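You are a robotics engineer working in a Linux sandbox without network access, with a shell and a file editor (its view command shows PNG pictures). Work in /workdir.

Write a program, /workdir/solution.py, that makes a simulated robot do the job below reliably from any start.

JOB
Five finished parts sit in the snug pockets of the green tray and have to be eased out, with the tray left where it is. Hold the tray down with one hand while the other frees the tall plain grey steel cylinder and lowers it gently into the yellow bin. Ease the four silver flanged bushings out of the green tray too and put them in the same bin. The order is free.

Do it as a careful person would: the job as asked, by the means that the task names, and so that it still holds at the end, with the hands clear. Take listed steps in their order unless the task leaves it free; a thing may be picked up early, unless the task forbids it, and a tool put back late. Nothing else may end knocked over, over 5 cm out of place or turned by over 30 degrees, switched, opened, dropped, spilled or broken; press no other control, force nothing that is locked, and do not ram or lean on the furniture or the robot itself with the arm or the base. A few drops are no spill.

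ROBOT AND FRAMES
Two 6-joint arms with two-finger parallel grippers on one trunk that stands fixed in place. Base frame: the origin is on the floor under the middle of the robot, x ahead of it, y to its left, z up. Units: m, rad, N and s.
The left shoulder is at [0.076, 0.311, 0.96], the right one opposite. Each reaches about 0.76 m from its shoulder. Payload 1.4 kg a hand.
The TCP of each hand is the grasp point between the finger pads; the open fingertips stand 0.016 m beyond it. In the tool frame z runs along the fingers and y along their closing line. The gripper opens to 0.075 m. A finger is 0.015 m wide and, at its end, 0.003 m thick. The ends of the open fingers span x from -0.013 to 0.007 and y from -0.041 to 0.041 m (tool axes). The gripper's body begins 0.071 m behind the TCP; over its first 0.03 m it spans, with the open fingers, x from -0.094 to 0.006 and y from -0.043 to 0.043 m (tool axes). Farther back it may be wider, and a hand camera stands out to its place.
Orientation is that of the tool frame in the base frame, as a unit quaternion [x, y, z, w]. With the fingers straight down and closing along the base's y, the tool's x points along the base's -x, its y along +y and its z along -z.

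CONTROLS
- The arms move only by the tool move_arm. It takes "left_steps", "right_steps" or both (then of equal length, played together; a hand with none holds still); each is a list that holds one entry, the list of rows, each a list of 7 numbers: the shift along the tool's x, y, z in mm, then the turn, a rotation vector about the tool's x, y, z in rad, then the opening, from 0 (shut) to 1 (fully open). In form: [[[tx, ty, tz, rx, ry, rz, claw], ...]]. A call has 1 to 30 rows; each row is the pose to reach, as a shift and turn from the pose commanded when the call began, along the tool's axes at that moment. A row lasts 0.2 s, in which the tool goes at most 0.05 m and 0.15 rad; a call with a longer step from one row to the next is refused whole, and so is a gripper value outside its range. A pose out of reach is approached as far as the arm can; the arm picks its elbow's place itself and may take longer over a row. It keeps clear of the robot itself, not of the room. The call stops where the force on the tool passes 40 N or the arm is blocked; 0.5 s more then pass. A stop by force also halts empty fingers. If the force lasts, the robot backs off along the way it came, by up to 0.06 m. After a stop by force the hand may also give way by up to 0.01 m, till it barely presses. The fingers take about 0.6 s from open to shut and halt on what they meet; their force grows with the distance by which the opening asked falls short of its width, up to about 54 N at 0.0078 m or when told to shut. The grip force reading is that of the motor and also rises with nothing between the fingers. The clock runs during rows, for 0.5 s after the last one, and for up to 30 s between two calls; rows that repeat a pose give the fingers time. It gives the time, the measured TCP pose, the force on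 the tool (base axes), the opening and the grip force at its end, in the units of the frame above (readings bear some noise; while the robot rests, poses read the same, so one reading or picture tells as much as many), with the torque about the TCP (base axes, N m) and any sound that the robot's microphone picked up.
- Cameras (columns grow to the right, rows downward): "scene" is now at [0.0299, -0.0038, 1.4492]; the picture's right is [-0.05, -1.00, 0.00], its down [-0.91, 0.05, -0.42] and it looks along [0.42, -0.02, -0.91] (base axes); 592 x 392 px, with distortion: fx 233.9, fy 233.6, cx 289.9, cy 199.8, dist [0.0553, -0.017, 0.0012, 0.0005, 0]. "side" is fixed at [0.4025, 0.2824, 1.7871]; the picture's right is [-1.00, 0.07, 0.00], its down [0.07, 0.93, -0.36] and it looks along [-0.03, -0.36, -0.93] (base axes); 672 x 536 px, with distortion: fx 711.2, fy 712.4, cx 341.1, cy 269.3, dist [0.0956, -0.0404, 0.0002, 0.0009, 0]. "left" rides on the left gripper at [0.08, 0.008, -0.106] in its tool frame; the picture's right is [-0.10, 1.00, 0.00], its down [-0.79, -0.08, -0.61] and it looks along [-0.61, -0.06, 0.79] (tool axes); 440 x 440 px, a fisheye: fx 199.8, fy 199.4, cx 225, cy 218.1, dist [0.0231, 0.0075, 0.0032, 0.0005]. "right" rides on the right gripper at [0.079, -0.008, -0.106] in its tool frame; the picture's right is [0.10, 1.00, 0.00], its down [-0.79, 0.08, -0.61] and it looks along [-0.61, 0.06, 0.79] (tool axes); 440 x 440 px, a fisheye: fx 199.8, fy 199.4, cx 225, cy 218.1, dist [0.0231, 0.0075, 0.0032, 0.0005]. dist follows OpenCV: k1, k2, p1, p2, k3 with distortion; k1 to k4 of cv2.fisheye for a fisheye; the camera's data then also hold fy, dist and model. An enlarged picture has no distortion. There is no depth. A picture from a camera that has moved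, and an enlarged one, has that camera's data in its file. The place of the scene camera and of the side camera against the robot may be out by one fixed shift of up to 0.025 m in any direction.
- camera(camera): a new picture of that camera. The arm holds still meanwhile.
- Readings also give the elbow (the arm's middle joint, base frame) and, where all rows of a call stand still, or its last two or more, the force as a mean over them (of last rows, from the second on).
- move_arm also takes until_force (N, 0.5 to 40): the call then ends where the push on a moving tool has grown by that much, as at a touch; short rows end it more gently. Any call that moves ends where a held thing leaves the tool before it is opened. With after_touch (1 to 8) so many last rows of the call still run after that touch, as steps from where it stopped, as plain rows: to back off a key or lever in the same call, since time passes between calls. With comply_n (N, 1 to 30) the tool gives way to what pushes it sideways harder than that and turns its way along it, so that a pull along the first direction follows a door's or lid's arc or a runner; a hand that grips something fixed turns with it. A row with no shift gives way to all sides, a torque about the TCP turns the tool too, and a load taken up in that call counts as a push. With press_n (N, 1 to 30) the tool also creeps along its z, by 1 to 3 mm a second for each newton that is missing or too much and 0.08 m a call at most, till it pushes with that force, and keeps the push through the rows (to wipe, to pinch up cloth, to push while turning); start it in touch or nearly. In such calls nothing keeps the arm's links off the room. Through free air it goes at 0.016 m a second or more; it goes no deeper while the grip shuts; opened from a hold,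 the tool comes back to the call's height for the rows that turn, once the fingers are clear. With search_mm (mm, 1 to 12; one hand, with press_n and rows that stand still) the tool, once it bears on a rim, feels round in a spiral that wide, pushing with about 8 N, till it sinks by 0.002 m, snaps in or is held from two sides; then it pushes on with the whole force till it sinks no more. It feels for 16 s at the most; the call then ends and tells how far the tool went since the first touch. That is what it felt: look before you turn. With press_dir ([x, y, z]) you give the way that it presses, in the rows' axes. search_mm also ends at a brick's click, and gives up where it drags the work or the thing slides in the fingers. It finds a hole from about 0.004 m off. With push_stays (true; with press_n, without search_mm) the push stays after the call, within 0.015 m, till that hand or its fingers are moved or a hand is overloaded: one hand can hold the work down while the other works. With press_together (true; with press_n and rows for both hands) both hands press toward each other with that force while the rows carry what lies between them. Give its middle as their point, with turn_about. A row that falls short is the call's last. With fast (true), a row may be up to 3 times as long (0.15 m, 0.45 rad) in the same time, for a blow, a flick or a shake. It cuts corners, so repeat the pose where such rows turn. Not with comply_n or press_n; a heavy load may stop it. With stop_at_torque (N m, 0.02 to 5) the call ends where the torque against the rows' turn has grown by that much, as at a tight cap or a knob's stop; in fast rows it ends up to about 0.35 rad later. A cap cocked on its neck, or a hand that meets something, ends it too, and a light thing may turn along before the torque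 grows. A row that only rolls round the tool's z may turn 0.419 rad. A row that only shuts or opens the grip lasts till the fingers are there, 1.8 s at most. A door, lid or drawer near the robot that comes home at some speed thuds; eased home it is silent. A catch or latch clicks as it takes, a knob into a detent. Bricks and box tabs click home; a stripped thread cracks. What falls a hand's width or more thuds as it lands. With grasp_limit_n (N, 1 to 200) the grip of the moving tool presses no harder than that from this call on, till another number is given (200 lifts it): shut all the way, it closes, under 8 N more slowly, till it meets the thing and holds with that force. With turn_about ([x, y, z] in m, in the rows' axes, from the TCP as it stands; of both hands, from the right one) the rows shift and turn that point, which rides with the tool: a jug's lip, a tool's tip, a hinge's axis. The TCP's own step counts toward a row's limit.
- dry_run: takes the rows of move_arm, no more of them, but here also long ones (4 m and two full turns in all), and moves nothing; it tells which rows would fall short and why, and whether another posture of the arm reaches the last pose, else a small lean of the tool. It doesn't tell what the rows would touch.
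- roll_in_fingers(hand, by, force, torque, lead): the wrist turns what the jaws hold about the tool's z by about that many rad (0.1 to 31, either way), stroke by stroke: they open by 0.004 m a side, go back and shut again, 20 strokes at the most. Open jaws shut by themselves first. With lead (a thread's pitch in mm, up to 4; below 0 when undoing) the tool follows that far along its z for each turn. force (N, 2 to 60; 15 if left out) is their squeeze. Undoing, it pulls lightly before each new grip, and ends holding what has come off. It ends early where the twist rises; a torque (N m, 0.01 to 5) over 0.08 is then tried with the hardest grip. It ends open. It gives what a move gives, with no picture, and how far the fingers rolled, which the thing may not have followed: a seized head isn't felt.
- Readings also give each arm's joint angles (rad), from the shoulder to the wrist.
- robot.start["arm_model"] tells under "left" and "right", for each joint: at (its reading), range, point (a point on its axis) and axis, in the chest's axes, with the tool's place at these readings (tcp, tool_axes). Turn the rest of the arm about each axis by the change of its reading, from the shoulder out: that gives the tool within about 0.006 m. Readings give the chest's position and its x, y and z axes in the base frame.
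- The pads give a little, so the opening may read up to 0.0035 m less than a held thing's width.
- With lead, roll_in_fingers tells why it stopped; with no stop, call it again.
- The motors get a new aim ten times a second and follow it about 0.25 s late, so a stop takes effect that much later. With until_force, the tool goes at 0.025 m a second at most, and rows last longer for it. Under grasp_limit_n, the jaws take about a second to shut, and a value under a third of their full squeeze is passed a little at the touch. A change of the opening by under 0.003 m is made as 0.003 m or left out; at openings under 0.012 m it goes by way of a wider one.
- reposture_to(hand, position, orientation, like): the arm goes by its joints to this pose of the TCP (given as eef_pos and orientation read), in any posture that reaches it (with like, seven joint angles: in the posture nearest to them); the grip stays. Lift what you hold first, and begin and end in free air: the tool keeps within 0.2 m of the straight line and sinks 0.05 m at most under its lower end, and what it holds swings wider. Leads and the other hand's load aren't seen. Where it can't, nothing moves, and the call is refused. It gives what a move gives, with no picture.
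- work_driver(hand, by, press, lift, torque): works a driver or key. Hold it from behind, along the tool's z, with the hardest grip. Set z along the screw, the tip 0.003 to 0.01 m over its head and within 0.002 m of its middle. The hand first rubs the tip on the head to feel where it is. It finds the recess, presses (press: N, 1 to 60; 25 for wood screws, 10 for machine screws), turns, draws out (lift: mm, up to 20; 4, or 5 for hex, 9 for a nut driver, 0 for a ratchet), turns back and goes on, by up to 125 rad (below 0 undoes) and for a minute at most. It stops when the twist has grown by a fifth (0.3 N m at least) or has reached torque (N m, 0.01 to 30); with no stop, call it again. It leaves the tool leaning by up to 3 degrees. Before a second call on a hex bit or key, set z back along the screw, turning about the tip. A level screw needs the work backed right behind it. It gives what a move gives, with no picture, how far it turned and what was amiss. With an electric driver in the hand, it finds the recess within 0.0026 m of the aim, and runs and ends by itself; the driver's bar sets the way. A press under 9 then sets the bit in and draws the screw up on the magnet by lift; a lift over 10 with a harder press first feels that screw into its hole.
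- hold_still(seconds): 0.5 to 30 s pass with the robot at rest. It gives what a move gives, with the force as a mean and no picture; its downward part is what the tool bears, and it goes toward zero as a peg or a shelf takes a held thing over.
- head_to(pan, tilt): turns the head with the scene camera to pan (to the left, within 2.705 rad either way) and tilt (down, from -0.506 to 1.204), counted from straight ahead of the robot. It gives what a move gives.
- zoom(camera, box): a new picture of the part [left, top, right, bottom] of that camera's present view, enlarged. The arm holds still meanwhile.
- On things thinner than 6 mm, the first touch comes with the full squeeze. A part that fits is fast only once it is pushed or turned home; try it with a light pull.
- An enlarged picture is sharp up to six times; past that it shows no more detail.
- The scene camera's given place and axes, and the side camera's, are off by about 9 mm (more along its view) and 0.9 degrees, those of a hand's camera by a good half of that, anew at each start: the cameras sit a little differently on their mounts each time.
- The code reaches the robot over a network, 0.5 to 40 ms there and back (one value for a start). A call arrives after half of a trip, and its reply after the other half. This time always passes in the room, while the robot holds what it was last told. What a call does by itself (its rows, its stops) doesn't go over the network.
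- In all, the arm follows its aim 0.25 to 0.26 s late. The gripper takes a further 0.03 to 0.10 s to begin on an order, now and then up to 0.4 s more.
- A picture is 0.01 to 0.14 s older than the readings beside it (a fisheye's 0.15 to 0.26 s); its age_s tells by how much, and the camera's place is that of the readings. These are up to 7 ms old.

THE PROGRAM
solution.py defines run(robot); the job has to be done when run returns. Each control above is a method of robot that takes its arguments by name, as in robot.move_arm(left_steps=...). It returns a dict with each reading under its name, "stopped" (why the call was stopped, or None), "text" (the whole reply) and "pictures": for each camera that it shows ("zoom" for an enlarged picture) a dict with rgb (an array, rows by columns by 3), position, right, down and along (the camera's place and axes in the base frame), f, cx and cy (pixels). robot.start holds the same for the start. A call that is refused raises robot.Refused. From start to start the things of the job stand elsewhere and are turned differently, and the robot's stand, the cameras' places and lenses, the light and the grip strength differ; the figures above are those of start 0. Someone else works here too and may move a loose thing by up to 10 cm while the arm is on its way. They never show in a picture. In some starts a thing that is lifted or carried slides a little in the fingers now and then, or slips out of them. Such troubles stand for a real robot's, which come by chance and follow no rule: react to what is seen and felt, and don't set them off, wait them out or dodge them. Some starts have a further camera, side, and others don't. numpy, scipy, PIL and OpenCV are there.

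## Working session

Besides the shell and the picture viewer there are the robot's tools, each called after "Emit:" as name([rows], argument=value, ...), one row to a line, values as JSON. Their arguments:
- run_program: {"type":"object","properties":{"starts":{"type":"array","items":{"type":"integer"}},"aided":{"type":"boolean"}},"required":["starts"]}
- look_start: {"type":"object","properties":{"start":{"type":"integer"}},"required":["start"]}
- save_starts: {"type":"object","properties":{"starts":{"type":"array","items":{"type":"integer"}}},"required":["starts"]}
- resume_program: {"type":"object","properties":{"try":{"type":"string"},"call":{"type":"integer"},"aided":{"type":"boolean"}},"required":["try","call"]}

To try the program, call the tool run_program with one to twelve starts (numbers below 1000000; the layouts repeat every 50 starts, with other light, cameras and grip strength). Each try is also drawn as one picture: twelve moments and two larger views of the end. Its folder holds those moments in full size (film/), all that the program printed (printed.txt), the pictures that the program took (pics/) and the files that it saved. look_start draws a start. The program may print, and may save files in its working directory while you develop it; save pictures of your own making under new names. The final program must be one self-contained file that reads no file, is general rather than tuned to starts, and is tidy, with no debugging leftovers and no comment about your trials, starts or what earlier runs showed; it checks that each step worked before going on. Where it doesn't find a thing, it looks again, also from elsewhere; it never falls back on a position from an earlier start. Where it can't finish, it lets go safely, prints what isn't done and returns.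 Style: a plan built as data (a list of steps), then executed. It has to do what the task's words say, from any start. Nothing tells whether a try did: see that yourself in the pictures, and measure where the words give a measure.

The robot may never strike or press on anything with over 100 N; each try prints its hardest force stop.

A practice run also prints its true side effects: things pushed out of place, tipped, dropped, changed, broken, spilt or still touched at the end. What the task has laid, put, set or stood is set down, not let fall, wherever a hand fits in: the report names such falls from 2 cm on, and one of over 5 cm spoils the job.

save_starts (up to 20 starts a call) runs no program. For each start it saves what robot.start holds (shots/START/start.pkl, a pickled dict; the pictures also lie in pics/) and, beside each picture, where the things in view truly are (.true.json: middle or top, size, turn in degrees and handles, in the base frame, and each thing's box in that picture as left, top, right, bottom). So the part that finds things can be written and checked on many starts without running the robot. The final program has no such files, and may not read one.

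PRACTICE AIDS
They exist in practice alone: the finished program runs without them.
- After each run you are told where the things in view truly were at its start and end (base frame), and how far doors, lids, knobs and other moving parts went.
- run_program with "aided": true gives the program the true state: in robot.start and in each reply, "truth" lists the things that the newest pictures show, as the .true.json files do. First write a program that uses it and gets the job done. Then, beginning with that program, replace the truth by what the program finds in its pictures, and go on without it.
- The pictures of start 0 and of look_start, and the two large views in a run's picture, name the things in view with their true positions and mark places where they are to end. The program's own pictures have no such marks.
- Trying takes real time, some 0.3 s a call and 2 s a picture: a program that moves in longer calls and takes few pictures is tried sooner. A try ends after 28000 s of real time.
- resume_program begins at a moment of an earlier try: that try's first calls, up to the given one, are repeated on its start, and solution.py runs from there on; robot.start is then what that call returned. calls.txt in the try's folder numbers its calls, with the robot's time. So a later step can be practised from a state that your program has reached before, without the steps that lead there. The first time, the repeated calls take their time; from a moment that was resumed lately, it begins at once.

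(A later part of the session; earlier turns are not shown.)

```bash
cd /workdir/src; cat p3_belief.py p4_plan.py
```

```text
# ------------------------------------------------------------------ what the robot believes

@dataclass(eq=False)
class Part:
    kind: Kind
    on: str               # "tray", "bin", "bench", or the hand that holds it
    middle: np.ndarray    # in the frame of that, like the axis
    axis: np.ndarray
    seated: bool = True   # it has not left its pocket
    lost: bool = False    # it is not known to be where it last was
    searches: int = 0     # made for it in vain

    @property
    def missing(self):
        return self.searches >= 2

    def footing(self):
        """The form in which it rests, and the frame under it."""
        rise = self.axis[2]
        if abs(rise) > 0.64:
            form = FLANGE_UP if rise < 0 and self.kind is BUSHING else UPRIGHT[self.kind]
            up = self.axis * np.sign(rise)
            lean = unit(np.cross(UP, up)) * np.arccos(min(up[2], 1))
            return form, frame(self.middle - up * form.height / 2, turn(lean))
        radius, low, high = self.kind.drums[0]
        up = unit(UP - rise * self.axis)
        axes = np.stack([self.axis, np.cross(up, self.axis), up], -1)
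        return LYING[self.kind], frame(self.middle + self.axis * (low + high) / 2 - up * radius, axes)


class Belief:
    """One Kalman filter over the places of tray, bin and bench and the errors of arms and head."""

    ARM = [0.015] * 3 + [0.03] * 3 + [0.003] * 3      # joint offsets and a shift
    SPREAD = {"left": ARM, "right": ARM, "scene": [0.018] * 3 + [0.015] * 3,
              "tray": [0.3, 0.3, 1.0], "bin": [0.3, 0.3, 1.0], "bench": [0.005]}

    def __init__(self):
        ends = np.cumsum([len(s) for s in self.SPREAD.values()])
        self.slot = {name: slice(end - len(s), end) for (name, s), end in zip(self.SPREAD.items(), ends)}
        self.state, self.cover, self.moved = np.zeros(ends[-1]), None, set()
        self.doubt_all()

    def of(self, name, state=None):
        return (self.state if state is None else state)[self.slot[name]]

    def thing(self, name, state=None):
        x, y, yaw = (0, 0, 0) if name == "bench" else self.of(name, state)
        return frame([x, y, BENCH_HEIGHT + self.of("bench", state)[0]], turn([0, 0, yaw]))

    def tool(self, hand, q, state=None):
        error = self.of(hand, state)
        return frame(error[6:]) @ chain(hand, q + error[:6])[0]

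    def joints(self, hand, pose):
        error = self.of(hand)
        return angles(hand, frame(-error[6:]) @ pose) - error[:6]

    def balls(self, hand, q, gap):
        error = self.of(hand)
        centres, radii = arm_balls(hand, np.atleast_2d(q) + error[:6], gap)
        return centres + error[6:], radii

    def camera(self, picture, state=None):
        if picture.camera == "scene":
            return picture.pose @ nudge(self.of("scene", state))
        return self.tool(picture.camera, picture.joints, state) @ picture.mount

    def doubt(self, name, spread):
        self.cover[self.slot[name], self.slot[name]] += np.diag(np.square(spread))

    def doubt_all(self):
        self.cover = np.diag(np.concatenate(list(self.SPREAD.values())) ** 2)

    def put(self, name, pose):
        """Forgets where a thing was and starts afresh from this pose."""
        self.of(name)[:] = pose[0, 3], pose[1, 3], np.arctan2(pose[1, 0], pose[0, 0])
        self.doubt(name, self.SPREAD[name])

    def learn(self, picture, name, sighting, gate=np.inf):
        """Takes in a thing's pose in a camera's frame, unless it is more surprising than the gate."""
        def miss(state):
            return offset(sighting.pose, inv(self.camera(picture, state)) @ self.thing(name, state))

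        state = self.state
        for _ in range(2):
            here = miss(state)
            slope = np.array([miss(state + step) - here for step in np.eye(len(state)) * 1e-5]).T / 1e-5
            news = slope @ (state - self.state) - here
            weight = inv(slope @ self.cover @ slope.T + sighting.cover)
            gain = self.cover @ slope.T @ weight
            state = self.state + gain @ news
        if news @ weight @ news > gate:
            return False
        cover = self.cover - gain @ slope @ self.cover
        self.state, self.cover = state, (cover + cover.T) / 2
        return True

    def learn_moved(self, picture, name, sighting):
        """Takes in a sighting of a thing at a new place, provided that it stands on the bench there."""
        state, cover = self.state.copy(), self.cover.copy()
        self.put(name, self.camera(picture) @ sighting.pose)
        if self.learn(picture, name, sighting, gate=40):
            self.moved.add(name)
            return True
        self.state, self.cover = state, cover
        return False


@dataclass
class Arm:
    joints: np.ndarray = None    # as read
    gap: float = FULL_OPENING    # as read
    aim: np.ndarray = None       # the pose last commanded
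    opening: float = FULL_OPENING
    mount: np.ndarray = None     # the camera in the tool's frame
    load: float = 0.0            # downward force on the fingers; below zero while they press
    part: Part = None
    grip: "Stance" = None        # in which it took that part
    stance: "Stance" = None      # where it last came down, till it has risen again


# ------------------------------------------------------------------ choosing poses and ways

class Setback(Exception):
    """A step did not work out."""


# A tool pose for work at a spot, both in the frame of a thing. The hand comes down from rise above
# it, with its fingers that far open; margin is the least by which it clears things and its own limits.
Stance = namedtuple("Stance", "hand thing form rise opening load spot pose tilt cost margin", defaults=[0.0])
TILTS = np.radians([-20, -10, 0, 10, 20, 30, 40, 48, 55])
PRESS = 6.0       # N with which the tray is held down
RELAY_COST, NO_ROOM = 5.0, 12.0
BIN_SPOTS = lattice(np.arange(-2, 3) * 0.0205, np.linspace(-0.084, 0.079, 11), [FLOOR])
PLATFORM = block(frame(), (-0.2, -0.47, 0.82), (0.16, 0.47, 0.885), margin=0.008)
LEVER = np.array([0.5, 0.5, 0.35, 0.24, 0.17, 0.08])   # m that the hand goes for a radian of each joint


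def cheapest(stances, key):
    best = {}
    for stance in stances:
        if key(stance) not in best or stance.cost < best[key(stance)].cost:
            best[key(stance)] = stance
    return best


def fields(stances, *names):
    return [np.array([getattr(stance, name) for stance in stances]) for name in names]


def grasp(stance):
    return stance.hand, stance.tilt


def spot_of(stance):
    return tuple(stance.spot)


def crowding(apart, form, neighbour):
    """Cost of two parts resting so far apart; only the flanges of bushings may overlap."""
    overlap = form.radius + neighbour.radius + 0.005 - apart
    cost = 300 * overlap.clip(0) + 0.5 * np.exp(overlap.clip(max=0) / 0.006)
    return np.where(overlap > 0.0085 * (form is neighbour is UPRIGHT[BUSHING]), NO_ROOM, cost)


@functools.cache
def packings(count):
    """The sets of spots on which so many bushings fit into the bin, and the crowding of each set."""
    pairs = crowding(cdist(BIN_SPOTS, BIN_SPOTS), UPRIGHT[BUSHING], UPRIGHT[BUSHING])
    sets, costs = np.zeros((1, 0), int), np.zeros(1)
    for _ in range(count):
        costs = costs[:, None] + pairs[sets].sum(1)
        row, more = np.nonzero((costs < NO_ROOM) & (np.arange(len(pairs)) > sets.max(1, initial=-1)[:, None]))
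        sets, costs = np.c_[sets[row], more], costs[row, more]
    return sets, costs


def grip_pose(form, heading, tilt, sideways=0.0):
    """The tool's pose in the frame under a part."""
    axes = turn(vec(np.cos(heading) * sideways, np.sin(heading) * sideways, 0)) @ attitude(heading, tilt)
    return frame(vec(0, 0, form.tips + 0.009 * np.cos(tilt) + 0.008 * np.sin(tilt)) - axes @ PINCH, axes)


def stretch(a, b):
    return np.linspace(a, b, 2 + int(norm((b - a) * LEVER) / 0.01))


def explore(ends, targets, free):
    """Some free trail of joint angles between two ends, by growing a tree from each toward the targets; or None."""
    def grow(tree, target):
        trail = tree[norm(([known[-1] for known in tree] - target) * LEVER, axis=1).argmin()]
        line = stretch(trail[-1], target)
        while len(line) > 1 and not (clear := free(stretch(line[0], line[-1]))).all():
            line = line[:max(1, min(clear.argmin(), len(line)) - 1)]
        tree.append(trail + [line[-1]])
        return np.array_equal(line[-1], target)

    trees = [[[end]] for end in ends]
    for target, (first, second) in itertools.product([ends[0], *targets], (trees, trees[::-1])):
        grow(first, target)
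        if grow(second, first[-1][-1]):
            return trees[0][-1] + trees[1][-1][-2::-1]
    return None


def shortest(nodes, lengths, free):
    """The corners of the shortest free way from the first node to the second."""
    @functools.cache
    def passable(a, b):
        return free(stretch(nodes[a], nodes[b])).all()

    while (onward := dijkstra(lengths, indices=1, return_predecessors=True)[1])[0] >= 0:
        trail = [0]
        while trail[-1] != 1:
            trail.append(onward[trail[-1]])
        blocked = [(a, b) for a, b in itertools.pairwise(trail) if not passable(a, b)]
        if not blocked:
            return nodes[trail[1:]]
        for a, b in blocked:
            lengths[a, b] = lengths[b, a] = 0
    raise Setback("every way is blocked")


class Planner:
    """Finds stances and ways that the arms reach without touching anything."""

    def __init__(self, belief, arms, parts):
        self.belief, self.arms, self.parts = belief, arms, parts
        self.fences, self.shunned, self.dice = [PLATFORM], [], np.random.default_rng(0)
        self.bench_spots = np.zeros((0, 3))

    def waiting(self):
        return [part for part in self.parts if part.on != "bin" and not part.missing]

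    def support(self, name):
        return self.belief.tool(name, self.arms[name].joints) if name in SIDE else self.belief.thing(name)

    def place(self, part):
        """A part's middle and axis in the room."""
        return carry(self.support(part.on), part.middle), self.support(part.on)[:3, :3] @ part.axis

    def transfer(self, part, on):
        middle, axis = self.place(part)
        part.on, part.middle, part.axis = on, carry(inv(self.support(on)), middle), axis @ self.support(on)[:3, :3]

    def lay(self, part, middle, axis):
        """Notes where in the room a part has been found."""
        part.on, part.middle, part.axis = "bench", carry(inv(self.support("bench")), middle), axis
        part.lost, part.searches = False, 0
        for name, half in (("tray", TRAY / 2 + 0.01), ("bin", BIN / 2)):
            if (np.abs(carry(inv(self.support(name)), middle)) < half)[:2].all():
                self.transfer(part, name)

    def envelopes(self, part, margin=0.0):
        """Upright cylinders round the drums of a part."""
        middle, axis = self.place(part)
        level, upright = norm(axis[:2]), abs(axis[2])
        for radius, low, high in part.kind.drums:
            length = (high - low) / 2
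            half = UP * (length * upright + radius * level)
            yield block(frame(middle + axis * (low + length)), -half, half, margin + 0.003,
                        min(radius + length * level, math.hypot(radius, length)))

    def fence_off_background(self):
        """Keeps the arms out of the unsurveyed room behind the tray."""
        tray = self.belief.thing("tray")
        away = -np.sign(carry(inv(tray), np.zeros(3))[1])
        toward_bin = np.sign((inv(tray) @ self.belief.thing("bin"))[0, 3])
        background = block(tray, (-0.6 * toward_bin, 0.17 * away, 0), (0.03 * toward_bin, 0.6 * away, 1))
        self.fences = [PLATFORM, background]

    def solids(self, without=None, margin=0.0, walls=True):
        tray, box = self.belief.thing("tray"), self.belief.thing("bin")
        out = [block(self.belief.thing("bench"), (-2, -2, -1), (2, 2, 0))] + self.fences
        x, y, z = TRAY * [0.5, 0.5, 1]
        if walls:
            lines = PITCH * np.arange(-2, 3)
            out += [block(tray, (at - WALL / 2, -y, 0), (at + WALL / 2, y, z), margin) for at in lines]
            out += [block(tray, (-x, at - WALL / 2, 0), (x, at + WALL / 2, z), margin) for at in lines[1:-1]]
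        out += [block(box, low, high) for low, high in BIN_WALLS]
        resting = [part for part in self.parts if part is not without and part.on not in SIDE and not part.missing]
        return out + [solid for part in resting for solid in self.envelopes(part, margin)]

    def room(self, hand, q, gap, solids, laden=False, other=False):
        """Clearance of each row of joint angles from each solid and, last, from the other arm."""
        centres, radii = self.belief.balls(hand, q, gap)
        radii = radii + 0.006 * (radii > 0.011)
        part = self.arms[hand].part
        if laden and part:
            form = UPRIGHT[part.kind]
            centres = np.concatenate([centres, carry(self.belief.tool(hand, np.atleast_2d(q)), [part.middle])], 1)
            radii = np.r_[radii, math.hypot(form.radius, form.height / 2)]
        gaps = [(distance(solid, centres) - radii).min(1) for solid in solids]
        if other:
            partner = self.arms[OTHER[hand]]
            gaps.append(self.apart(centres, radii, *self.belief.balls(OTHER[hand], partner.joints, partner.gap)))
        return np.array(gaps).T

    @staticmethod
    def apart(centres, radii, other_centres, other_radii):
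        between = cdist(centres.reshape(-1, 3), other_centres.reshape(-1, 3)) - np.tile(other_radii, len(other_centres))
        return (between.min(1).reshape(centres.shape[:2]) - radii).min(1) - 0.006

    def descent(self, stance):
        """Joint angles from above a stance down to it."""
        pose = self.belief.thing(stance.thing) @ stance.pose
        return np.array([self.belief.joints(stance.hand, raised(pose, height))
                         for height in np.linspace(stance.rise, 0, 2 + int(stance.rise / 0.06))])

    def rank(self, batch, solids):
        """The stances of a batch (a Stance of arrays) that the hand can come down to, best first."""
        q = self.descent(batch)
        play = np.minimum(q - JOINT_LOW, JOINT_HIGH - q).min(0)
        costs = batch.cost + np.exp(-play.clip(0) / 0.15).sum(1) + 0.3 * q[-1, :, 4] ** 2 + 0.1 * q[-1, :, 5] ** 2
        margins = (play * [0.1, 0.1, 0.04, 0.1, 0.1, 0.1]).min(1)
        keep = np.flatnonzero(margins > -0.002)
        room = np.full((len(keep), 1), np.inf)
        for level in q[::-1]:
            room = np.minimum(room, self.room(batch.hand, level[keep], batch.opening, solids))
            keep, room = keep[room.min(1) > -0.002], room[room.min(1) > -0.002]
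        lead = batch.load * compliance(batch.hand, q[-1, keep])[1]
        costs = costs[keep] + np.exp(-room / 0.006).sum(1) + 8 * (lead / MOST_LEAD) ** 6
        margins = np.min([margins[keep], room.min(1), (MOST_LEAD - lead) / 2], axis=0)
        poses = batch.pose[keep]
< truncated lines 326-334 >
...argins[i])
                for i in np.argsort(costs)]

    def bearing(self, hand, thing, spots):
        """Heading from the arm's base to each spot, in the thing's frame."""
        away = spots - carry(inv(self.belief.thing(thing)), arm_base(hand))
        return np.arctan2(away[..., 1], away[..., 0])

    def grips(self, hand, part, form, thing, feet):
        """Stances in which a hand grips a part that rests on one of these frames of the tray or the bench."""
        if form.lying:
            index, heading, tilt, sideways = lattice(range(len(feet)), [0, np.pi], TILTS, np.linspace(-0.6, 0.6, 7)).T
        else:
            index, heading, tilt, sideways = lattice(range(len(feet)), np.radians(range(-110, 111, 10)), TILTS, [0]).T
        feet = feet[index.astype(int)]
        spots = feet[:, :3, 3]
        heading = heading + (0 if form.lying else self.bearing(hand, thing, spots))
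        poses = feet @ grip_pose(form, heading, tilt, sideways)
        costs = 1.5 * np.arccos(-poses[:, 2, 2].clip(-1, 1)) ** 2 + 5 * poses[:, 2, 1] ** 2
        opening = FULL_OPENING if thing == "bench" else form.opening + 0.008 * (not part.seated)
        batch = Stance(hand, thing, form, 0.065, opening, part.kind.weight, spots, poses, tilt, costs)
        return self.rank(batch, self.solids(part))

    def bin_crowding(self, form):
        return sum((crowding(norm((BIN_SPOTS - part.middle)[:, :2], axis=1), form, part.footing()[0])
                    for part in self.parts if part.on == "bin"), np.zeros(len(BIN_SPOTS)))

    def free_tops(self):
        """The tops of the parts that stand in the bin with nothing on them and room for a bushing under its rim."""
        tops = [part.middle + UP * UPRIGHT[part.kind].height / 2 for part in self.parts
                if part.on == "bin" and not part.footing()[0].lying]
        return [top for top in tops if top[2] + UPRIGHT[BUSHING].height < BIN[2]
                and not any(other[2] > top[2] and norm((other - top)[:2]) < 0.025 for other in tops)]

    def bin_stances(self, hand, kind, form):
        """Stances over the free spots of the bin's floor and over its parts, some of them leaning sideways."""
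        spots = np.vstack([BIN_SPOTS[self.bin_crowding(form) < NO_ROOM], *self.free_tops() * (kind is BUSHING)])
        spots = spots[(np.abs(spots) + form.radius + 0.007 < BIN / 2)[:, :2].all(1)]
        leans = [0] if form is UPRIGHT[CYLINDER] else [-0.36, -0.18, 0, 0.18, 0.36]
        index, heading, tilt, sideways = lattice(range(len(spots)), np.radians(range(0, 360, 15)), TILTS, leans).T
        spots = spots[index.astype(int)]
        poses = frame(spots + vec(0, 0, 0.02 * np.abs(sideways))) @ grip_pose(form, heading, tilt, sideways)
        batch = Stance(hand, "bin", form, BIN[2] + 0.02, form.opening, kind.weight, spots, poses, tilt, 0)
        return self.rank(batch, self.solids())

    def touchdowns(self, stances, tilt):
        """The best of these stances, shifted so that a part gripped at this tilt settles on the spot when let go."""
        form = stances[0].form
        spots, poses, costs = fields(stances, "spot", "pose", "cost")
        feet = poses @ inv(grip_pose(form, 0, tilt))
        up = feet[:, :3, 2]
        lean = np.arcsin(np.abs(feet[:, 2, 0])) if form.lying else np.arccos(up[:, 2].clip(-1, 1))
        foot = spots + form.radius * (unit(up * [1, 1, 0]) * (1 - np.cos(lean))[:, None] + vec(0, 0, np.sin(lean)))
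        head = carry(self.belief.thing("bin"), foot + 0.7 * form.height * up)
        solids = self.solids()
        fits = (lean < form.lean) & (np.min([distance(solid, head) for solid in solids], axis=0) > 0.52 * form.width)
        extra = np.where(spots[:, 2] > FLOOR, 30, 6) * (lean / form.lean) ** 2
        best = np.flatnonzero(fits)[np.argsort((costs + extra)[fits])[:150]]
        poses = frame(foot - feet[:, :3, 3]) @ poses
        batch = stances[0]._replace(spot=spots[best], pose=poses[best], tilt=tilt + 0 * best, cost=extra[best])
        return self.rank(batch, solids)

    def awkwardness(self, hand, part, tilts):
        """How ill these tilts suit the grips that a hand has on a part."""
        form, foot = part.footing()
        options = {grip.tilt for grip in self.grips(hand, part, form, part.on, foot[None]) if grip.margin > 0}
        return (12 * (tilts[:, None] - list(options)) ** 2).min(1, initial=RELAY_COST + 2)

    def packing_costs(self, form, waiting):
        """For each spot of the bin, how crowded it is and how much a part there hinders those that wait."""
        later, box = UPRIGHT[BUSHING], self.belief.thing("bin")
        columns = [block(box, spot, spot + UP * form.height, 0.005, form.width / 2) for spot in BIN_SPOTS]
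        costs = np.full((len(BIN_SPOTS),) * 2, NO_ROOM)
        for hand in SIDE:
            stances = [s for s in self.bin_stances(hand, BUSHING, later) if s.margin > 0.002]
            if stances and waiting:
                spots, poses, tilts, own = fields(stances, "spot", "pose", "tilt", "cost")
                room = self.room(hand, self.belief.joints(hand, box @ poses), later.opening, columns)
                awkwardness = np.mean([self.awkwardness(hand, part, tilts) for part in waiting], 0)
                own = own + 12 * poses[:, 2, 1] ** 2 + awkwardness
                np.minimum.at(costs, cdist(spots, BIN_SPOTS).argmin(1), own[:, None] + NO_ROOM * (room < 0))
        costs += self.bin_crowding(later)[:, None] + crowding(cdist(BIN_SPOTS, BIN_SPOTS), form, later)
        sets, among = packings(len(waiting))
        totals = np.array([(column[sets].sum(1) + among).min() for column in costs.clip(max=NO_ROOM).T])
        return dict(zip(map(tuple, BIN_SPOTS), totals - totals.min() + self.bin_crowding(form)))

    def bin_goals(self, part, form):
        """Stances in the bin for each hand and tilt of grip."""
        def packed(stances):
            return [s._replace(cost=s.cost + packing.get(spot_of(s), NO_ROOM * s.spot[2] / 0.03)) for s in stances]

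        packing = self.packing_costs(form, [other for other in self.waiting() if other is not part])
        goals = []
        for hand in SIDE:
            stances = packed(self.bin_stances(hand, part.kind, form))
            goals += [goal for tilt in TILTS if stances for goal in packed(self.touchdowns(stances, tilt))]
        return goals

    def bench_stances(self, part, form):
        """Stances of both hands over the free spots of the bench and the crossings of the tray's walls."""
        def clear(spots, solids):
            gaps = [distance(solid, carry(bench, spots)) for solid in solids]
            return spots[np.min(gaps, axis=0, initial=1) + np.zeros(len(spots)) > form.radius + 0.018]

        bench, tray, box = map(self.belief.thing, ("bench", "tray", "bin"))
        spots = clear(self.bench_spots, [block(tray, -TRAY / 2, TRAY / 2), block(box, -BIN / 2, BIN / 2)])
        if not form.lying:
            spots = np.vstack([spots, carry(inv(bench) @ tray, lattice([-PITCH, 0, PITCH], [0], TRAY[2:]))])
        neighbours = [other for other in self.waiting() if other is not part]
        spots = clear(spots, [solid for other in neighbours for solid in self.envelopes(other)])
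        turns = turn(vec(0, 0, np.radians(range(0, 180 if form.lying else 1, 30))))
        feet = frame(spots[:, None], turns).reshape(-1, 4, 4)
        return [stance for hand in SIDE for stance in self.grips(hand, part, form, "bench", feet)]

    def destinations(self, part, form, margin):
        """For each hand and tilt of grip, where to take the part: to the bin, or first to the bench."""
        in_bin, on_bench = self.bin_goals(part, form), self.bench_stances(part, form)
        sure = cheapest([s for s in in_bin if s.margin > margin + 0.003], grasp)
        onward = cheapest([s._replace(cost=s.cost + sure[grasp(s)].cost) for s in on_bench
                           if s.margin > margin + 0.005 and grasp(s) in sure], spot_of)
        relays = [s._replace(cost=s.cost + onward[spot_of(s)].cost + RELAY_COST + 3 * (s.spot[2] > FLOOR))
                  for s in on_bench if spot_of(s) in onward]
        return cheapest([s for s in in_bin + relays if s.margin > margin], grasp)

    def holds(self, hand):
        """Stances in which the shut fingers stand in an empty pocket or, at arm's length, lie on its near wall."""
        taken = [part.middle[:2] for part in self.parts if part.on == "tray"]
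        spots = POCKETS[cdist(POCKETS[:, :2], taken).min(1) > 0.04]
        tilts, rolls = np.radians([0, 15, 25, 35, 45, 52, 58, 65]), np.radians([-90, -50, 0, 50, 90])
        index, heading, tilt, roll = lattice(range(len(spots)), np.radians(range(-70, 71, 10)), tilts, rolls).T
        spots = spots[index.astype(int)]
        heading = heading + self.bearing(hand, "tray", spots)
        axes, ahead = attitude(heading, tilt, roll), vec(np.cos(heading), np.sin(heading), 0)
        on_floor = spots + 0.006 * ahead * np.tan(tilt)[:, None]
        on_wall = spots - 0.018 * ahead / np.abs(ahead).max(1, keepdims=True) + UP * (TRAY[2] - FLOOR - 0.004)
        holds = []
        for tips, extra, walls in ((on_floor, 0, True), (on_wall, np.where(tilt > 0.85, 3, np.inf), False)):
            poses = frame(tips - axes @ FINGERTIP, axes)
            batch = Stance(hand, "tray", None, 0.06, 0.0, PRESS, spots, poses, tilt, 1.5 * tilt ** 2 + extra)
            holds += [hold for hold in self.rank(batch, self.solids(margin=0.005, walls=walls))
                      if hold.margin > 0 and hold.cost < np.inf]
        if holds and self.arms[hand].load < 0:
            holds.append(self.arms[hand].stance._replace(cost=min(hold.cost for hold in holds) - 1.5))
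        return holds

    def hold_beside(self, grip, holds):
        """The best of these holds that leaves room for the gripping hand, or None."""
        hand = OTHER[grip.hand]
        q = self.belief.joints(hand, self.belief.thing("tray") @ np.array([hold.pose for hold in holds]))
        gripping = self.belief.balls(grip.hand, self.descent(grip), 0.06)
        room = self.apart(*self.belief.balls(hand, q, 0.0), *gripping) - 0.012
        costs = np.where(room > 0, [hold.cost for hold in holds] + 2 * np.exp(-np.abs(room) / 0.012), np.inf)
        return holds[costs.argmin()]._replace(cost=costs.min()) if np.isfinite(costs.min()) else None

    def route(self, part):
        """The best hold on the tray (None for a part on the bench), grip and destination; None if there is no way."""
        form, foot = part.footing()
        goals = self.destinations(part, form, 0.0)
        options = []
        for hand in SIDE:
            grips = [g for g in self.grips(hand, part, form, part.on, foot[None]) if g.margin > 0 and grasp(g) in goals]
            grips.sort(key=lambda g: g.cost + goals[grasp(g)].cost)
            holds = self.holds(OTHER[hand]) if grips and part.on == "tray" else []
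            least = min((hold.cost for hold in holds), default=0)
            for grip in grips:
                goal = goals[grasp(grip)]
                if any(option[0] < grip.cost + goal.cost + least for option in options):
                    break
                hold = self.hold_beside(grip, holds) if holds else None
                if hold or part.on != "tray":
                    options.append((grip.cost + goal.cost + (hold.cost if hold else 0), hold, grip, goal))
        return min(options, key=lambda option: option[0])[1:] if options else None

    def crowded(self, stance):
        """Whether the other arm, as it stands, is in the way of a stance."""
        return self.room(stance.hand, self.descent(stance), stance.opening, [], laden=True, other=True).min() < 0.02

    def viewpoints(self, hand, point, close=False):
        """Joint angles from which the hand's camera overlooks a point, best first; close ones see past the bin."""
        heights, reaches = ([0.12, 0.17, 0.22], [0, 0.07, 0.13]) if close else ([0.2, 0.25, 0.3], [0])
        heading, tilt, height, reach = lattice(np.radians([0, -35, 35]), np.radians([-15, 0, 15, 30, 45]),
                                               heights, reaches).T
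        axes = attitude(heading + self.bearing(hand, "bench", point), tilt)
        spots = np.tile(point * [1, 1, 0], (len(tilt), 1))
        poses = frame(spots, axes) @ frame(vec(-reach, 0, -height / np.cos(tilt)))
        costs = tilt + 5 * height + 2 * reach
        if close:
            to_bin = inv(self.belief.thing("bin")) @ self.belief.thing("bench")
            eyes = (to_bin @ poses @ self.arms[hand].mount)[:, :3, 3]
            costs += [8 * walled_off(eye, carry(to_bin, spots[0])) for eye in eyes]
        solids = [solid if solid is PLATFORM else solid._replace(margin=0.03) for solid in self.solids()]
        batch = Stance(hand, "bench", None, 0.0, FULL_OPENING, 0.0, spots, poses, tilt, costs)
        return [self.descent(s)[0] for s in self.rank(batch, solids) if s.margin > 0 and not self.crowded(s)]

    def low_near_bin(self, hand, q):
        """Whether the arm would be where the bin could stand if someone shifted it."""
        zone = block(self.belief.thing("bin"), BIN * [-0.5, -0.5, 0], BIN * [0.5, 0.5, 0.98], rounding=0.11)
        return self.room(hand, q, self.arms[hand].gap, [zone], laden=True)[:, 0] < 0

    def way(self, hand, goal):
        """Corners of a short way through free air to these joint angles."""
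        def free(q):
            needed = np.minimum(margin, (end_room - 0.003 + 0.12 * cdist(q * LEVER, ends * LEVER)[..., None]).min(1))
            return (self.room(hand, q, arm.gap, solids, laden=True, other=True) > needed).all(1)

        arm, solids, dice = self.arms[hand], self.solids(), self.dice
        ends = np.array([arm.joints, goal])
        end_room = self.room(hand, ends, arm.gap, solids, laden=True, other=True)
        near = dice.choice(ends, 500)
        outward = vec(np.cos(near[:, 0]), np.sin(near[:, 0]), 0)
        shifts = dice.random((500, 1)) * (dice.normal(0.1 * UP, 0.08, (500, 3)) - 0.15 * outward)
        twists = dice.random((500, 1)) ** 2 * dice.normal(0, 0.5, (500, 6))
        targets = angles(hand, frame(shifts) @ chain(hand, near)[0]) + twists
        for margin in (0.03, 0.02, 0.008):
            if trail := explore(ends, targets.clip(JOINT_LOW, JOINT_HIGH), free):
                along = np.vstack([stretch(a, b) for a, b in itertools.pairwise(trail)])
                above = angles(hand, raised(chain(hand, ends)[0][:, None], np.array([0.04, 0.08, 0.12])))
                beside = dice.choice(along, 40) + dice.normal(0, 0.15, (40, 6))
                q = np.vstack([along[::8], beside, targets[:30], *above])
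                nodes = np.vstack([ends, *trail[1:-1], q[in_range(q) & free(q)]])
                low = self.low_near_bin(hand, nodes)
                lengths = cdist(nodes * LEVER, nodes * LEVER) * (1 + 2 * (low | low[:, None])) + 0.04
                return shortest(nodes, lengths, free)
        raise Setback(f"the {hand} arm finds no free way")
```

```bash
cd /workdir/src; cat p5_work.py
```

```text
# ------------------------------------------------------------------ moving and looking

BRISK, STEADY, GENTLE, EASING = 0.035, 0.012, 0.004, 0.0025   # m a row
HELD_UP = 0.012                                               # m too high, from which a hand has met something
FINGER_BOX = [115, 125, 335, 345]                             # the fingers in a hand's picture
ERROR_DRIFT = np.repeat([0.004, 0.012, 0.002], 3)             # how an arm's errors change over a long move
HEAD_POSES = [(-0.05, 1.05), (0.4, 1.1), (-0.5, 1.05), (0.0, 0.8)]


def rest_pose(hand, wide=False):
    x, y, z, heading = (0.07, 0.53, 1.03, 1.5) if wide else (0.2, 0.46, 1.02, 0.8)
    return frame([x, y * SIDE[hand], z], attitude(heading * SIDE[hand], 0))


def square(middle, half):
    return middle + lattice([-half, half], [-half, half], [0])


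def travel_length(a, b):
    step = offset(a, b)
    return max(norm(step[:3]), 0.3 * norm(step[3:]), 1e-6)


class Body:
    """Drives the arms and takes pictures, and keeps the belief up to date."""

    def __init__(self, robot):
        self.robot, self.belief, self.parts = robot, Belief(), []
        self.arms = {hand: Arm() for hand in SIDE}
        self.planner = Planner(self.belief, self.arms, self.parts)
        self.overview, self.attempted, self.surveyed = None, None, False
        self.note(robot.start)
        for hand, arm in self.arms.items():
            arm.aim = chain(hand, arm.joints)[0]
            arm.mount = inv(arm.aim) @ Picture(hand, robot.start["pictures"][hand]).pose

    def note(self, reply):
        for hand, arm in self.arms.items():
            if f"{hand}_eef_pos" in reply:
                axes = Rotation.from_quat(reply[f"{hand}_orientation"]).as_matrix()
                arm.joints, arm.gap = angles(hand, frame(reply[f"{hand}_eef_pos"], axes)), reply[f"{hand}_finger_gap"]

    def call(self, control, **arguments):
        try:
            reply = getattr(self.robot, control)(**arguments)
        except self.robot.Refused as refusal:
            raise Setback(f"{control} was refused: {refusal}") from refusal
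        self.note(reply)
        return reply

    def tool(self, hand):
        return self.belief.tool(hand, self.arms[hand].joints)

    def reposture(self, hand, pose):
        """Commands a pose outright, after which the rows of move_arm count from it."""
        self.call("reposture_to", hand=hand, position=pose[:3, 3].tolist(),
                  orientation=Rotation.from_matrix(pose[:3, :3]).as_quat().tolist())
        self.arms[hand].aim = pose

    def command(self, hand, poses):
        """Plays commanded poses, one a row, and checks that the arm got there with what it held."""
        arm = self.arms[hand]
        steps = [offset(arm.aim, pose) * [1000, 1000, 1000, 1, 1, 1] for pose in poses]
        rows = [[*step.tolist(), arm.opening / FULL_OPENING] for step in steps]
        reply = self.call("move_arm", **{f"{hand}_steps": [rows]})
        arm.aim, part = poses[-1], arm.part
        trouble = reply["stopped"] or next((key for key in reply if "out of reach" in key), None)
        if part and arm.gap < 0.01:
            self.planner.transfer(part, "bench")
            part.lost, arm.part, self.attempted = True, None, None
        if trouble or part is not arm.part:
            arm.load = part.kind.weight if arm.part else 0.0
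            self.settle()
            raise Setback(f"the {hand} arm stopped short: {trouble}" if part is arm.part
                          else f"the {part.kind.name} slipped out of the {hand} hand")

    def settle(self):
        """After a stop, which resets what both arms were told, tells them to stay where they are."""
        for hand, arm in self.arms.items():
            arm.aim = chain(hand, arm.joints)[0]
            with contextlib.suppress(Setback):
                self.reposture(hand, chain(hand, resting_aim(hand, arm.joints, max(arm.load, 0.0)))[0])

    def drive(self, hand, corners, paces):
        """Moves through joint angles, leading the soft joints by what load and friction take away."""
        arm = self.arms[hand]
        track = [arm.joints]
        for corner, pace in zip(corners, np.broadcast_to(paces, len(corners))):
            line = chain(hand, np.linspace(track[-1], corner, 9))[0]
            rows = math.ceil(8 * max(itertools.starmap(travel_length, itertools.pairwise(line))) / pace)
            share = np.r_[0.3, 0.65, np.ones(rows), 0.65, 0.3] if pace > STEADY else np.ones(rows)
            track += list(track[-1] + (corner - track[-1]) * (share.cumsum() / share.sum())[:, None])
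        self.belief.doubt(hand, ERROR_DRIFT * min(1.0, 0.15 + norm(track[-1] - track[0])))
        track, direction = np.array(track[1:]), np.clip(np.diff(track, axis=0) / 0.0006, -1, 1)
        sag = arm.load * compliance(hand, track)[0]
        aims = track - sag + friction(sag) * direction
        for rows in np.array_split(range(len(track)), math.ceil(len(track) / 21)):
            onset = min(8, math.ceil(travel_length(arm.aim, chain(hand, aims[rows[0]])[0]) / max(pace, 0.014)))
            run_up = np.linspace(angles(hand, arm.aim), aims[rows[0]], onset + 1)[1:-1]
            q = np.vstack([run_up, aims[rows], aims[rows[-1]], resting_aim(hand, track[rows[-1]], arm.load)])
            q[:, 2] = q[:, 2].clip(BEND + 0.15)
            self.command(hand, chain(hand, q)[0])

    def slide(self, hand, pose, pace, first=np.inf):
        """Moves the tool along a straight line to its true pose, gathering pace from the first."""
        start = self.tool(hand)
        step = offset(start, pose)
        shares = np.linspace(0, 1, 2 + int(norm(step[:3]) / 0.02))[1:]
        corners = self.belief.joints(hand, np.array([start @ nudge(step * share) for share in shares]))
        self.drive(hand, corners.clip(JOINT_LOW - [0, 0, 0.15, 0.05, 0.1, 0.05], JOINT_HIGH + 0.05),
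                   np.minimum(pace, first * 2.0 ** np.arange(len(corners))))

    def travel(self, hand, joints, wary=True):
        """Goes through free air, and looks round before it dips below the bin's rim."""
        arm = self.arms[hand]
        corners = self.planner.way(hand, joints)
        dips = np.flatnonzero(np.diff(1 * self.planner.low_near_bin(hand, np.vstack([arm.joints, corners]))) > 0)
        for number, leg in enumerate(np.split(corners, dips)):
            if number and wary:
                self.watch()
            if len(leg):
                self.drive(hand, leg, BRISK * (0.7 if arm.part else 1))

    def bear(self, hand, load):
        """Takes up this weight where the fingers stand or, below zero, presses straight down."""
        arm = self.arms[hand]
        for arm.load in np.linspace(arm.load, load, 2 + int(abs(load - arm.load) / 4))[1:]:
            self.drive(hand, [arm.joints], GENTLE)

    def rise(self, hand):
        """Eases a hand straight up from where it came down."""
        arm = self.arms[hand]
        if arm.stance:
            top = (self.belief.thing(arm.stance.thing) @ arm.stance.pose)[2, 3] + arm.stance.rise
            if arm.load < 0:
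                self.bear(hand, 0.0)
            self.slide(hand, raised(self.tool(hand), max(0, top - self.tool(hand)[2, 3])), STEADY, first=EASING)
            arm.stance = None

    def park(self, hand):
        self.rise(hand)
        joints = angles(hand, rest_pose(hand))
        if norm(joints - self.arms[hand].joints) > 0.1:
            self.travel(hand, joints, wary=False)

    def clear_hands(self):
        for hand in sorted(SIDE, key=lambda hand: self.arms[hand].load < 0):
            self.park(hand)

    def set_fingers(self, hand, opening, rows=1):
        arm = self.arms[hand]
        if opening != arm.opening:
            arm.opening = opening
            self.command(hand, np.array([arm.aim] * rows))

    def picture(self, camera, box=None):
        reply = self.call("zoom", camera=camera, box=box) if box else self.call("camera", camera=camera)
        picture = Picture(camera, reply["pictures"]["zoom" if box else camera])
        if camera in self.arms:
            arm = self.arms[camera]
            picture.joints, picture.mount, picture.gap = arm.joints, arm.mount, arm.gap
        cargo = np.zeros((0, 4))
        for part in self.parts:
            if part.on != "bin" and not part.lost:
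                (middle, axis), form = self.planner.place(part), UPRIGHT[part.kind]
                balls = [np.r_[middle + axis * form.height * share, form.width * 0.55] for share in (-0.1, 0.25)]
                cargo = np.vstack([cargo, *balls])
        arms = [self.belief.balls(hand, arm.joints, arm.gap) for hand, arm in self.arms.items()]
        screens = np.vstack([cargo, *(np.c_[centres[0], radii] for centres, radii in arms)])
        screens = carry_balls(inv(self.belief.camera(picture)), screens) + [0, 0, 0, 0.002]
        picture.screens = screens[norm(screens[:, :3], axis=1) > screens[:, 3] + 0.03]
        picture.cargo = carry_balls(inv(self.belief.thing("tray")), cargo)
        return picture

    def close_up(self, picture, points, border=6):
        """An enlarged picture of these points of the room."""
        pixels = picture.pixels(carry(inv(self.belief.camera(picture)), points))
        limit = np.array(picture.rgb.shape[1::-1])
        box = np.r_[(pixels.min(0) - border).clip(0, limit - 20), (pixels.max(0) + border).clip(20, limit)]
        return self.picture(picture.camera, box.astype(int).tolist())

    def expected(self, picture, name):
        return inv(self.belief.camera(picture)) @ self.belief.thing(name)

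    def observe(self, picture, name):
        """Learns from the tray or the bin in a picture; tells whether it was seen."""
        expected = self.expected(picture, name)
        stance = picture.camera in SIDE and self.arms[picture.camera].stance
        close_by = stance and stance.thing == name
        near = [expected] + ([] if close_by else guesses(picture, name, expected, 0.03, np.radians([-5, 0, 5]), 1))
        sighting = sight(picture, name, near, least=20, share=0.72, play=0.008 if close_by else 0.003)
        if sighting and self.belief.learn(picture, name, sighting, gate=45):
            return True
        far = [] if close_by else guesses(picture, name, expected, 0.125, np.radians(range(-40, 41, 8)), 5)
        unknown_cargo = name == "tray" and not self.parts   # which hides some of its edges
        sighting = sight(picture, name, near + far, share=0.5 if unknown_cargo else 0.6)
        if not sighting:
            return False
        return (self.belief.learn(picture, name, sighting, gate=45)
                or not close_by and sighting.share > 0.75 and self.belief.learn_moved(picture, name, sighting))

    def look(self, camera, *names):
        """Looks for these things; gives the names of those seen, and fails if one has been moved."""
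        if camera == "scene":
            areas = [square(self.belief.thing(name)[:3, 3] + 0.03 * UP, 0.19) for name in names]
            picture = self.close_up(self.overview, np.vstack(areas))
        else:
            picture = self.picture(camera)
        self.belief.moved.clear()
        seen = {name for name in names if self.observe(picture, name)}
        if self.belief.moved:
            raise Setback(f"the {self.belief.moved.pop()} has been moved")
        if "bin" in set(names) - seen and bin_missing(picture, self.expected(picture, "bin")):
            self.surveyed = False
            raise Setback("the bin is not where it was")
        return seen

    def watch(self):
        """Makes sure, by whichever camera sees them, that tray and bin still stand where they did."""
        any("bin" in self.look(camera, "tray", "bin") for camera in ("scene", "right", "left"))


# ------------------------------------------------------------------ finding the things

class Surveyor(Body):
    def __init__(self, robot):
        super().__init__(robot)
        self.finger_views, self.tray_views = {}, []

    def fold_back(self):
        """Raises the hands from where they stand and parks them, with pictures of the fingers on the way."""
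        for hand, arm in self.arms.items():
            self.drive(hand, [np.where([0, 1, 1, 1, 0, 0], angles(hand, rest_pose(hand)), arm.joints)], BRISK)
            self.finger_views[hand] = [self.picture(hand, FINGER_BOX)]
            self.reposture(hand, rest_pose(hand))
            self.finger_views[hand].append(self.picture(hand, FINGER_BOX))

    def find_from_head(self, name):
        """Searches the whole bench for the tray or the bin; gives an enlarged picture of it, or None."""
        middle = self.expected(self.overview, "bench") @ frame([0.4, 0, 0])
        rough = guesses(self.overview, name, middle, 0.55, np.radians(range(0, 180, 10)), 1)[0]
        guess, about_turn = self.belief.camera(self.overview) @ rough, frame(rotation=turn(UP * np.pi))
        view = self.close_up(self.overview, square(guess[:3, 3] + 0.03 * UP, 0.18))
        poses = guesses(view, name, inv(self.belief.camera(view)) @ guess, 0.06, np.radians(range(0, 180, 4)), 4)
        sighting = sight(view, name, poses + [pose @ about_turn for pose in poses if name == "bin"])
        if sighting and name == "tray" and (inv(self.expected(view, name)) @ sighting.pose)[0, 0] < 0:
            sighting = sight(view, name, [sighting.pose @ about_turn])
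        return view if sighting and self.belief.learn_moved(view, name, sighting) else None

    def find_things(self):
        """Finds tray and bin with the head's camera, turning the head and drawing the arms back if need be."""
        for attempt, (pan, tilt) in enumerate(HEAD_POSES):
            for hand, arm in self.arms.items():
                if attempt == 1 and not arm.part:
                    self.reposture(hand, rest_pose(hand, wide=True))
            self.call("head_to", pan=pan, tilt=tilt)
            self.belief.doubt_all()
            self.overview = self.picture("scene")
            views = [self.find_from_head(name) for name in ("tray", "bin")]
            if all(views):
                self.tray_views = views[:1]
                self.planner.fence_off_background()
                self.find_bench_spots()
                return
        raise Setback("the tray and the bin are not both in sight")

    def find_bench_spots(self):
        """Bare spots of the bench beside and behind the tray, where a part can wait."""
        tray = self.belief.thing("tray")
        away = -np.sign(carry(inv(tray), np.zeros(3))[1])
        bin_at = (inv(tray) @ self.belief.thing("bin"))[0, 3]
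        spots = lattice(np.arange(-0.1, abs(bin_at), 0.025), np.arange(-0.05, 0.11, 0.025), [0])
        spots = carry(tray, spots * [np.sign(bin_at), away, 1])
        patches = carry(inv(self.belief.camera(self.overview)), spots[:, None] + disc(0.045))
        self.planner.bench_spots = spots[bare(self.overview, patches)] * [1, 1, 0]

    def overlook(self, hand, name):
        """Takes a hand over the tray or the bin; gives a picture in which it has seen that, or None."""
        arm, views = self.arms[hand], self.finger_views[hand]
        for joints in self.planner.viewpoints(hand, self.belief.thing(name)[:3, 3])[:7:3]:
            self.travel(hand, joints)
            if len(views) < 3:
                views.append(self.picture(hand, FINGER_BOX))
                arm.mount = camera_mount(views, arm.mount)
            picture = self.picture(hand)
            if self.observe(picture, name):
                return picture
        return None

    def count_parts(self):
        """Notes what is in which pocket, if the views of the tray so far show all five parts."""
        cylinder, bushings = pocket_contents([(view, self.expected(view, "tray")) for view in self.tray_views])
        if len(bushings) == 4:
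            for kind, pocket in [(CYLINDER, cylinder)] + [(BUSHING, pocket) for pocket in bushings]:
                self.parts.append(Part(kind, "tray", pocket + UP * UPRIGHT[kind].height / 2, UP))

    def inspect(self):
        """Lets each hand look at tray and bin to learn its own errors, and finds the parts."""
        for hand in sorted(SIDE, key=lambda hand: norm(self.belief.thing("tray")[:3, 3] - arm_base(hand))):
            picture = self.overlook(hand, "tray")
            if picture and not self.parts:
                self.tray_views.append(picture)
                self.count_parts()
            self.overlook(hand, "bin")
            self.park(hand)
        if not self.parts:
            raise Setback("the five parts are not all seen in the tray")

    def survey(self):
        """Finds everything, unless its place is known, and checks that nothing has moved meanwhile."""
        if not self.surveyed:
            self.clear_hands()
            self.find_things()
            self.inspect()
            self.watch()
            self.surveyed = True

    def hand_views(self, point):
        """Enlarged pictures of a point from each hand that gets over it, with the poses of their cameras."""
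        views = []
        for hand in SIDE:
            self.set_fingers(hand, FULL_OPENING)
            for joints in self.planner.viewpoints(hand, point, close=True)[:1]:
                self.travel(hand, joints)
                picture = self.picture(hand)
                any(self.observe(picture, name) for name in LOOKS)
                picture = self.close_up(picture, square(point, 0.07))
                views.append((picture, self.belief.camera(picture)))
                self.park(hand)
        return views

    def search_views(self, last):
        """Views of ever more of the bench round a spot, each with the places in it where a part could lie."""
        for tile in sorted(lattice(*[[-0.18, 0, 0.18]] * 2, [0]), key=norm):
            picture = self.close_up(self.overview, square(last + tile, 0.14))
            yield (picture, self.belief.camera(picture)), places_round(last + tile, 0.1)
            if not tile.any():
                for spot in [last, *carry(self.belief.thing("bin"), vec(0, [-0.055, 0.055], 0.025))]:
                    yield from ((view, places_round(spot, 0.055)) for view in self.hand_views(spot))

    def locate(self, part):
        """Searches for a part from where it last was, and checks each hunch with the hands' cameras."""
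        def vacant(middles):
            return np.min([distance(solid, middles) for solid in others], axis=0) > 0.005

        self.clear_hands()
        self.watch()
        last = carry(self.belief.thing("bench"), vec(*self.planner.place(part)[0][:2], 0.025))
        others = [solid for other in self.parts if other is not part and not other.missing
                  for solid in self.planner.envelopes(other)]
        for view, middles in self.search_views(last):
            hunches = [hunch for hunch in part_hunches(view, part.kind, middles[vacant(middles)], 8)
                       if hunch.score > LIKELY and vacant(hunch.middle)]
            if not hunches:
                continue
            spot, to_bin = max(hunches, key=lambda hunch: hunch.score).middle, inv(self.belief.thing("bin"))
            views = [(picture, camera) for picture, camera in self.hand_views(spot)
                     if walled_off((to_bin @ camera)[:3, 3], carry(to_bin, spot)) < 0.35]
            best = agreed_hunch([view, *views], part.kind, spot)
            if best.score > AGREED and -0.019 < best.middle[2] - last[2] < 0.055 and vacant(best.middle):
                self.planner.lay(part, best.middle, best.axis)
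                return
        part.searches += 1
        raise Setback(f"the {part.kind.name} is not to be seen")


# ------------------------------------------------------------------ the steps of the job

class Worker(Surveyor):
    def goal(self, stance, height=0.0):
        return raised(self.belief.thing(stance.thing) @ stance.pose, height)

    def shortfall(self, stance, height=0.0):
        """Where the hand is, counted from its goal."""
        return (self.tool(stance.hand) - self.goal(stance, height))[:3, 3]

    def come_down(self, stance, heights):
        """Brings a hand over its stance and lowers it by stages, correcting by sight at each."""
        hand, landmarks = stance.hand, ["bin"] if stance.thing == "bin" else ["tray", "bin"]
        self.attempted = stance
        self.travel(hand, self.belief.joints(hand, self.goal(stance, stance.rise)))
        self.watch()
        if not any(self.look(hand, name) for name in landmarks):
            raise Setback(f"the {hand} hand does not see the {' or the '.join(landmarks)}")
        self.slide(hand, self.goal(stance, stance.rise), STEADY)
        self.arms[hand].stance = stance
        self.belief.doubt("tray", np.array([0.0007, 0.0007, 0.005]) * (stance.thing == "tray"))
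        for height in heights:
            self.slide(hand, self.goal(stance, height), STEADY)
            if self.shortfall(stance, height)[2] > HELD_UP:
                raise Setback(f"the {hand} hand has met something on its way down")
            any(self.look(hand, name) for name in landmarks)
            if norm(self.shortfall(stance)[:2]) > 0.002:
                self.slide(hand, self.goal(stance, height), GENTLE)

    def hold_tray(self, stance):
        hand = stance.hand
        self.rise(hand)
        self.set_fingers(hand, 0.0)
        self.come_down(stance, [0.02])
        self.slide(hand, self.goal(stance), GENTLE)
        self.bear(hand, -PRESS)
        if abs(self.shortfall(stance)[2]) > 0.007:
            self.rise(hand)
            raise Setback(f"the {hand} hand does not bear on the tray")

    def pick(self, part, stance):
        hand, arm, form = stance.hand, self.arms[stance.hand], stance.form
        self.rise(hand)
        self.set_fingers(hand, stance.opening)
        self.come_down(stance, [form.height - form.tips + 0.008])
        self.slide(hand, self.goal(stance), GENTLE)
        if norm(self.shortfall(stance)) > 0.0015:
            self.slide(hand, self.goal(stance), GENTLE)
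        if norm(self.shortfall(stance)) < 0.008:
            self.set_fingers(hand, 0.0, rows=3)
        if abs(arm.gap - form.width) > 0.005:
            part.lost = not part.seated
            self.set_fingers(hand, stance.opening, rows=3)
            raise Setback(f"the {hand} hand missed the {part.kind.name}")
        self.planner.transfer(part, hand)
        arm.part, arm.grip, arm.load, part.seated = part, stance, part.kind.weight, False
        self.rise(hand)

    def touch_down(self, stance):
        """Lowers the part in hand till it is felt to rest; gives how far above its spot that is."""
        hand, lags = stance.hand, []
        self.arms[hand].stance = stance
        for height in [0.014, *np.arange(0.004, -0.022, -0.004)]:
            self.slide(hand, self.goal(stance, height), EASING)
            lags.append(self.shortfall(stance, height)[2])
            if lags[-1] > min(max(min(lags), 0) + 0.0035, HELD_UP):
                return height + lags[-1]
        raise Setback(f"the {hand} hand feels nothing under the part")

    def release(self, stance):
        """Lets go of a part that rests, and rises."""
        hand, arm, form = stance.hand, self.arms[stance.hand], stance.form
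        self.bear(hand, 0.0)
        part, arm.part = arm.part, None
        self.planner.transfer(part, stance.thing)
        aside = (inv(self.belief.thing(stance.thing)) @ self.tool(hand) - stance.pose)[:3, 3] * [1, 1, 0]
        part.middle = stance.spot + aside + UP * form.height / 2
        part.axis = unit(part.axis * ([1, 1, 0] if form.lying else UP))
        self.set_fingers(hand, form.opening, rows=3)
        self.rise(hand)

    def take_next(self):
        """Picks up the handiest part; from the tray, while the other hand holds that down."""
        def urgency(part):
            from_bin = norm(self.planner.place(part)[0] - self.belief.thing("bin")[:3, 3])
            return part.seated, part.kind is BUSHING, from_bin

        self.watch()
        for part in sorted(self.planner.waiting(), key=urgency):
            if route := self.planner.route(part):
                break
        else:
            for part in self.parts:
                part.lost = not part.seated and part.on != "bin"
            raise Setback("no hand can take a part on toward the bin")
        hold, grip, _ = route
        helper = self.arms[OTHER[grip.hand]]
        if not hold:
            self.park(OTHER[grip.hand])
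        elif not (helper.load < 0 and helper.stance.pose is hold.pose):
            self.park(grip.hand)
            self.hold_tray(hold)
        self.pick(part, grip)

    def set_down(self, hand):
        """Puts the part in a hand into the bin, or on the bench if it cannot get there in this grip."""
        part, grip = self.arms[hand].part, self.arms[hand].grip
        self.watch()
        goal = (self.planner.destinations(part, grip.form, 0.0).get(grasp(grip))
                or self.planner.destinations(part, grip.form, -0.002).get(grasp(grip))
                or cheapest(self.planner.bench_stances(part, grip.form), grasp).get(grasp(grip), grip))
        if goal.thing == "bench" or self.planner.crowded(goal):
            self.park(OTHER[hand])
        self.come_down(goal, [0.08, 0.028] if goal.thing == "bin" else [0.028])
        slack = grip.form.height - grip.form.tips + 0.005   # by which a part can slide down in the fingers
        if self.touch_down(goal) > slack:
            raise Setback(f"the {part.kind.name} does not get down to its spot")
        self.release(goal)

    def deliver(self, count):
        """Works on till so many parts are in the bin; one that stays missing is left till last."""
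        self.survey()
        for _ in range(8):
            for part in self.parts:
                if part.on in SIDE:
                    self.set_down(part.on)
                if part.lost and not (part.missing and self.planner.waiting()):
                    self.locate(part)
            if sum(part.on == "bin" for part in self.parts) >= count:
                return
            self.take_next()
        raise Setback("the part gets no nearer to the bin")

    def recover(self, failures):
        """Renews the hold on the tray and lifts the other hand; every third failure calls for a new survey."""
        if self.attempted and self.surveyed and not self.belief.moved:
            self.planner.shunned.append(self.attempted)
        self.attempted = None
        self.surveyed &= failures % 3 > 0
        for hand, arm in sorted(self.arms.items(), key=lambda item: item[1].load):
            if arm.load < 0:
                self.bear(hand, arm.load)
            else:
                self.rise(hand)

    def give_up(self):
        """Puts back what is held and takes the hands clear."""
        for hand, arm in self.arms.items():
            if arm.part:
                with contextlib.suppress(Setback):
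                    self.rise(hand)
                    self.travel(hand, self.planner.descent(arm.grip)[0], wary=False)
                    self.touch_down(arm.grip)
                    self.release(arm.grip)
        for hand in SIDE:
            with contextlib.suppress(Setback):
                self.park(hand)


Step = namedtuple("Step", "title action arguments")
ATTEMPTS = 8


def make_plan():
    return [Step("fold the arms back", Worker.fold_back, ()),
            Step("find the tray, the bin and the parts", Worker.survey, ()),
            *[Step(f"put part {n} of 5 into the bin", Worker.deliver, (n,)) for n in range(1, 6)],
            Step("take the hands clear", Worker.clear_hands, ())]


def carry_out(worker, step):
    """Tries a step till it works; tells whether it did."""
    for failures in range(ATTEMPTS):
        try:
            if failures:
                worker.recover(failures)
            step.action(worker, *step.arguments)
            return True
        except Setback as setback:
            print(f"{step.title}: {setback}")
    return False


def run(robot):
    worker, plan = Worker(robot), make_plan()
    for number, step in enumerate(plan):
        if not carry_out(worker, step):
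            worker.give_up()
            print("Not done:", "; ".join(step.title for step in plan[number:]))
            for part in worker.parts:
                if part.on != "bin":
                    print(f"A {part.kind.name} is not in the bin.")
            return
    print("All five parts are in the bin.")
```

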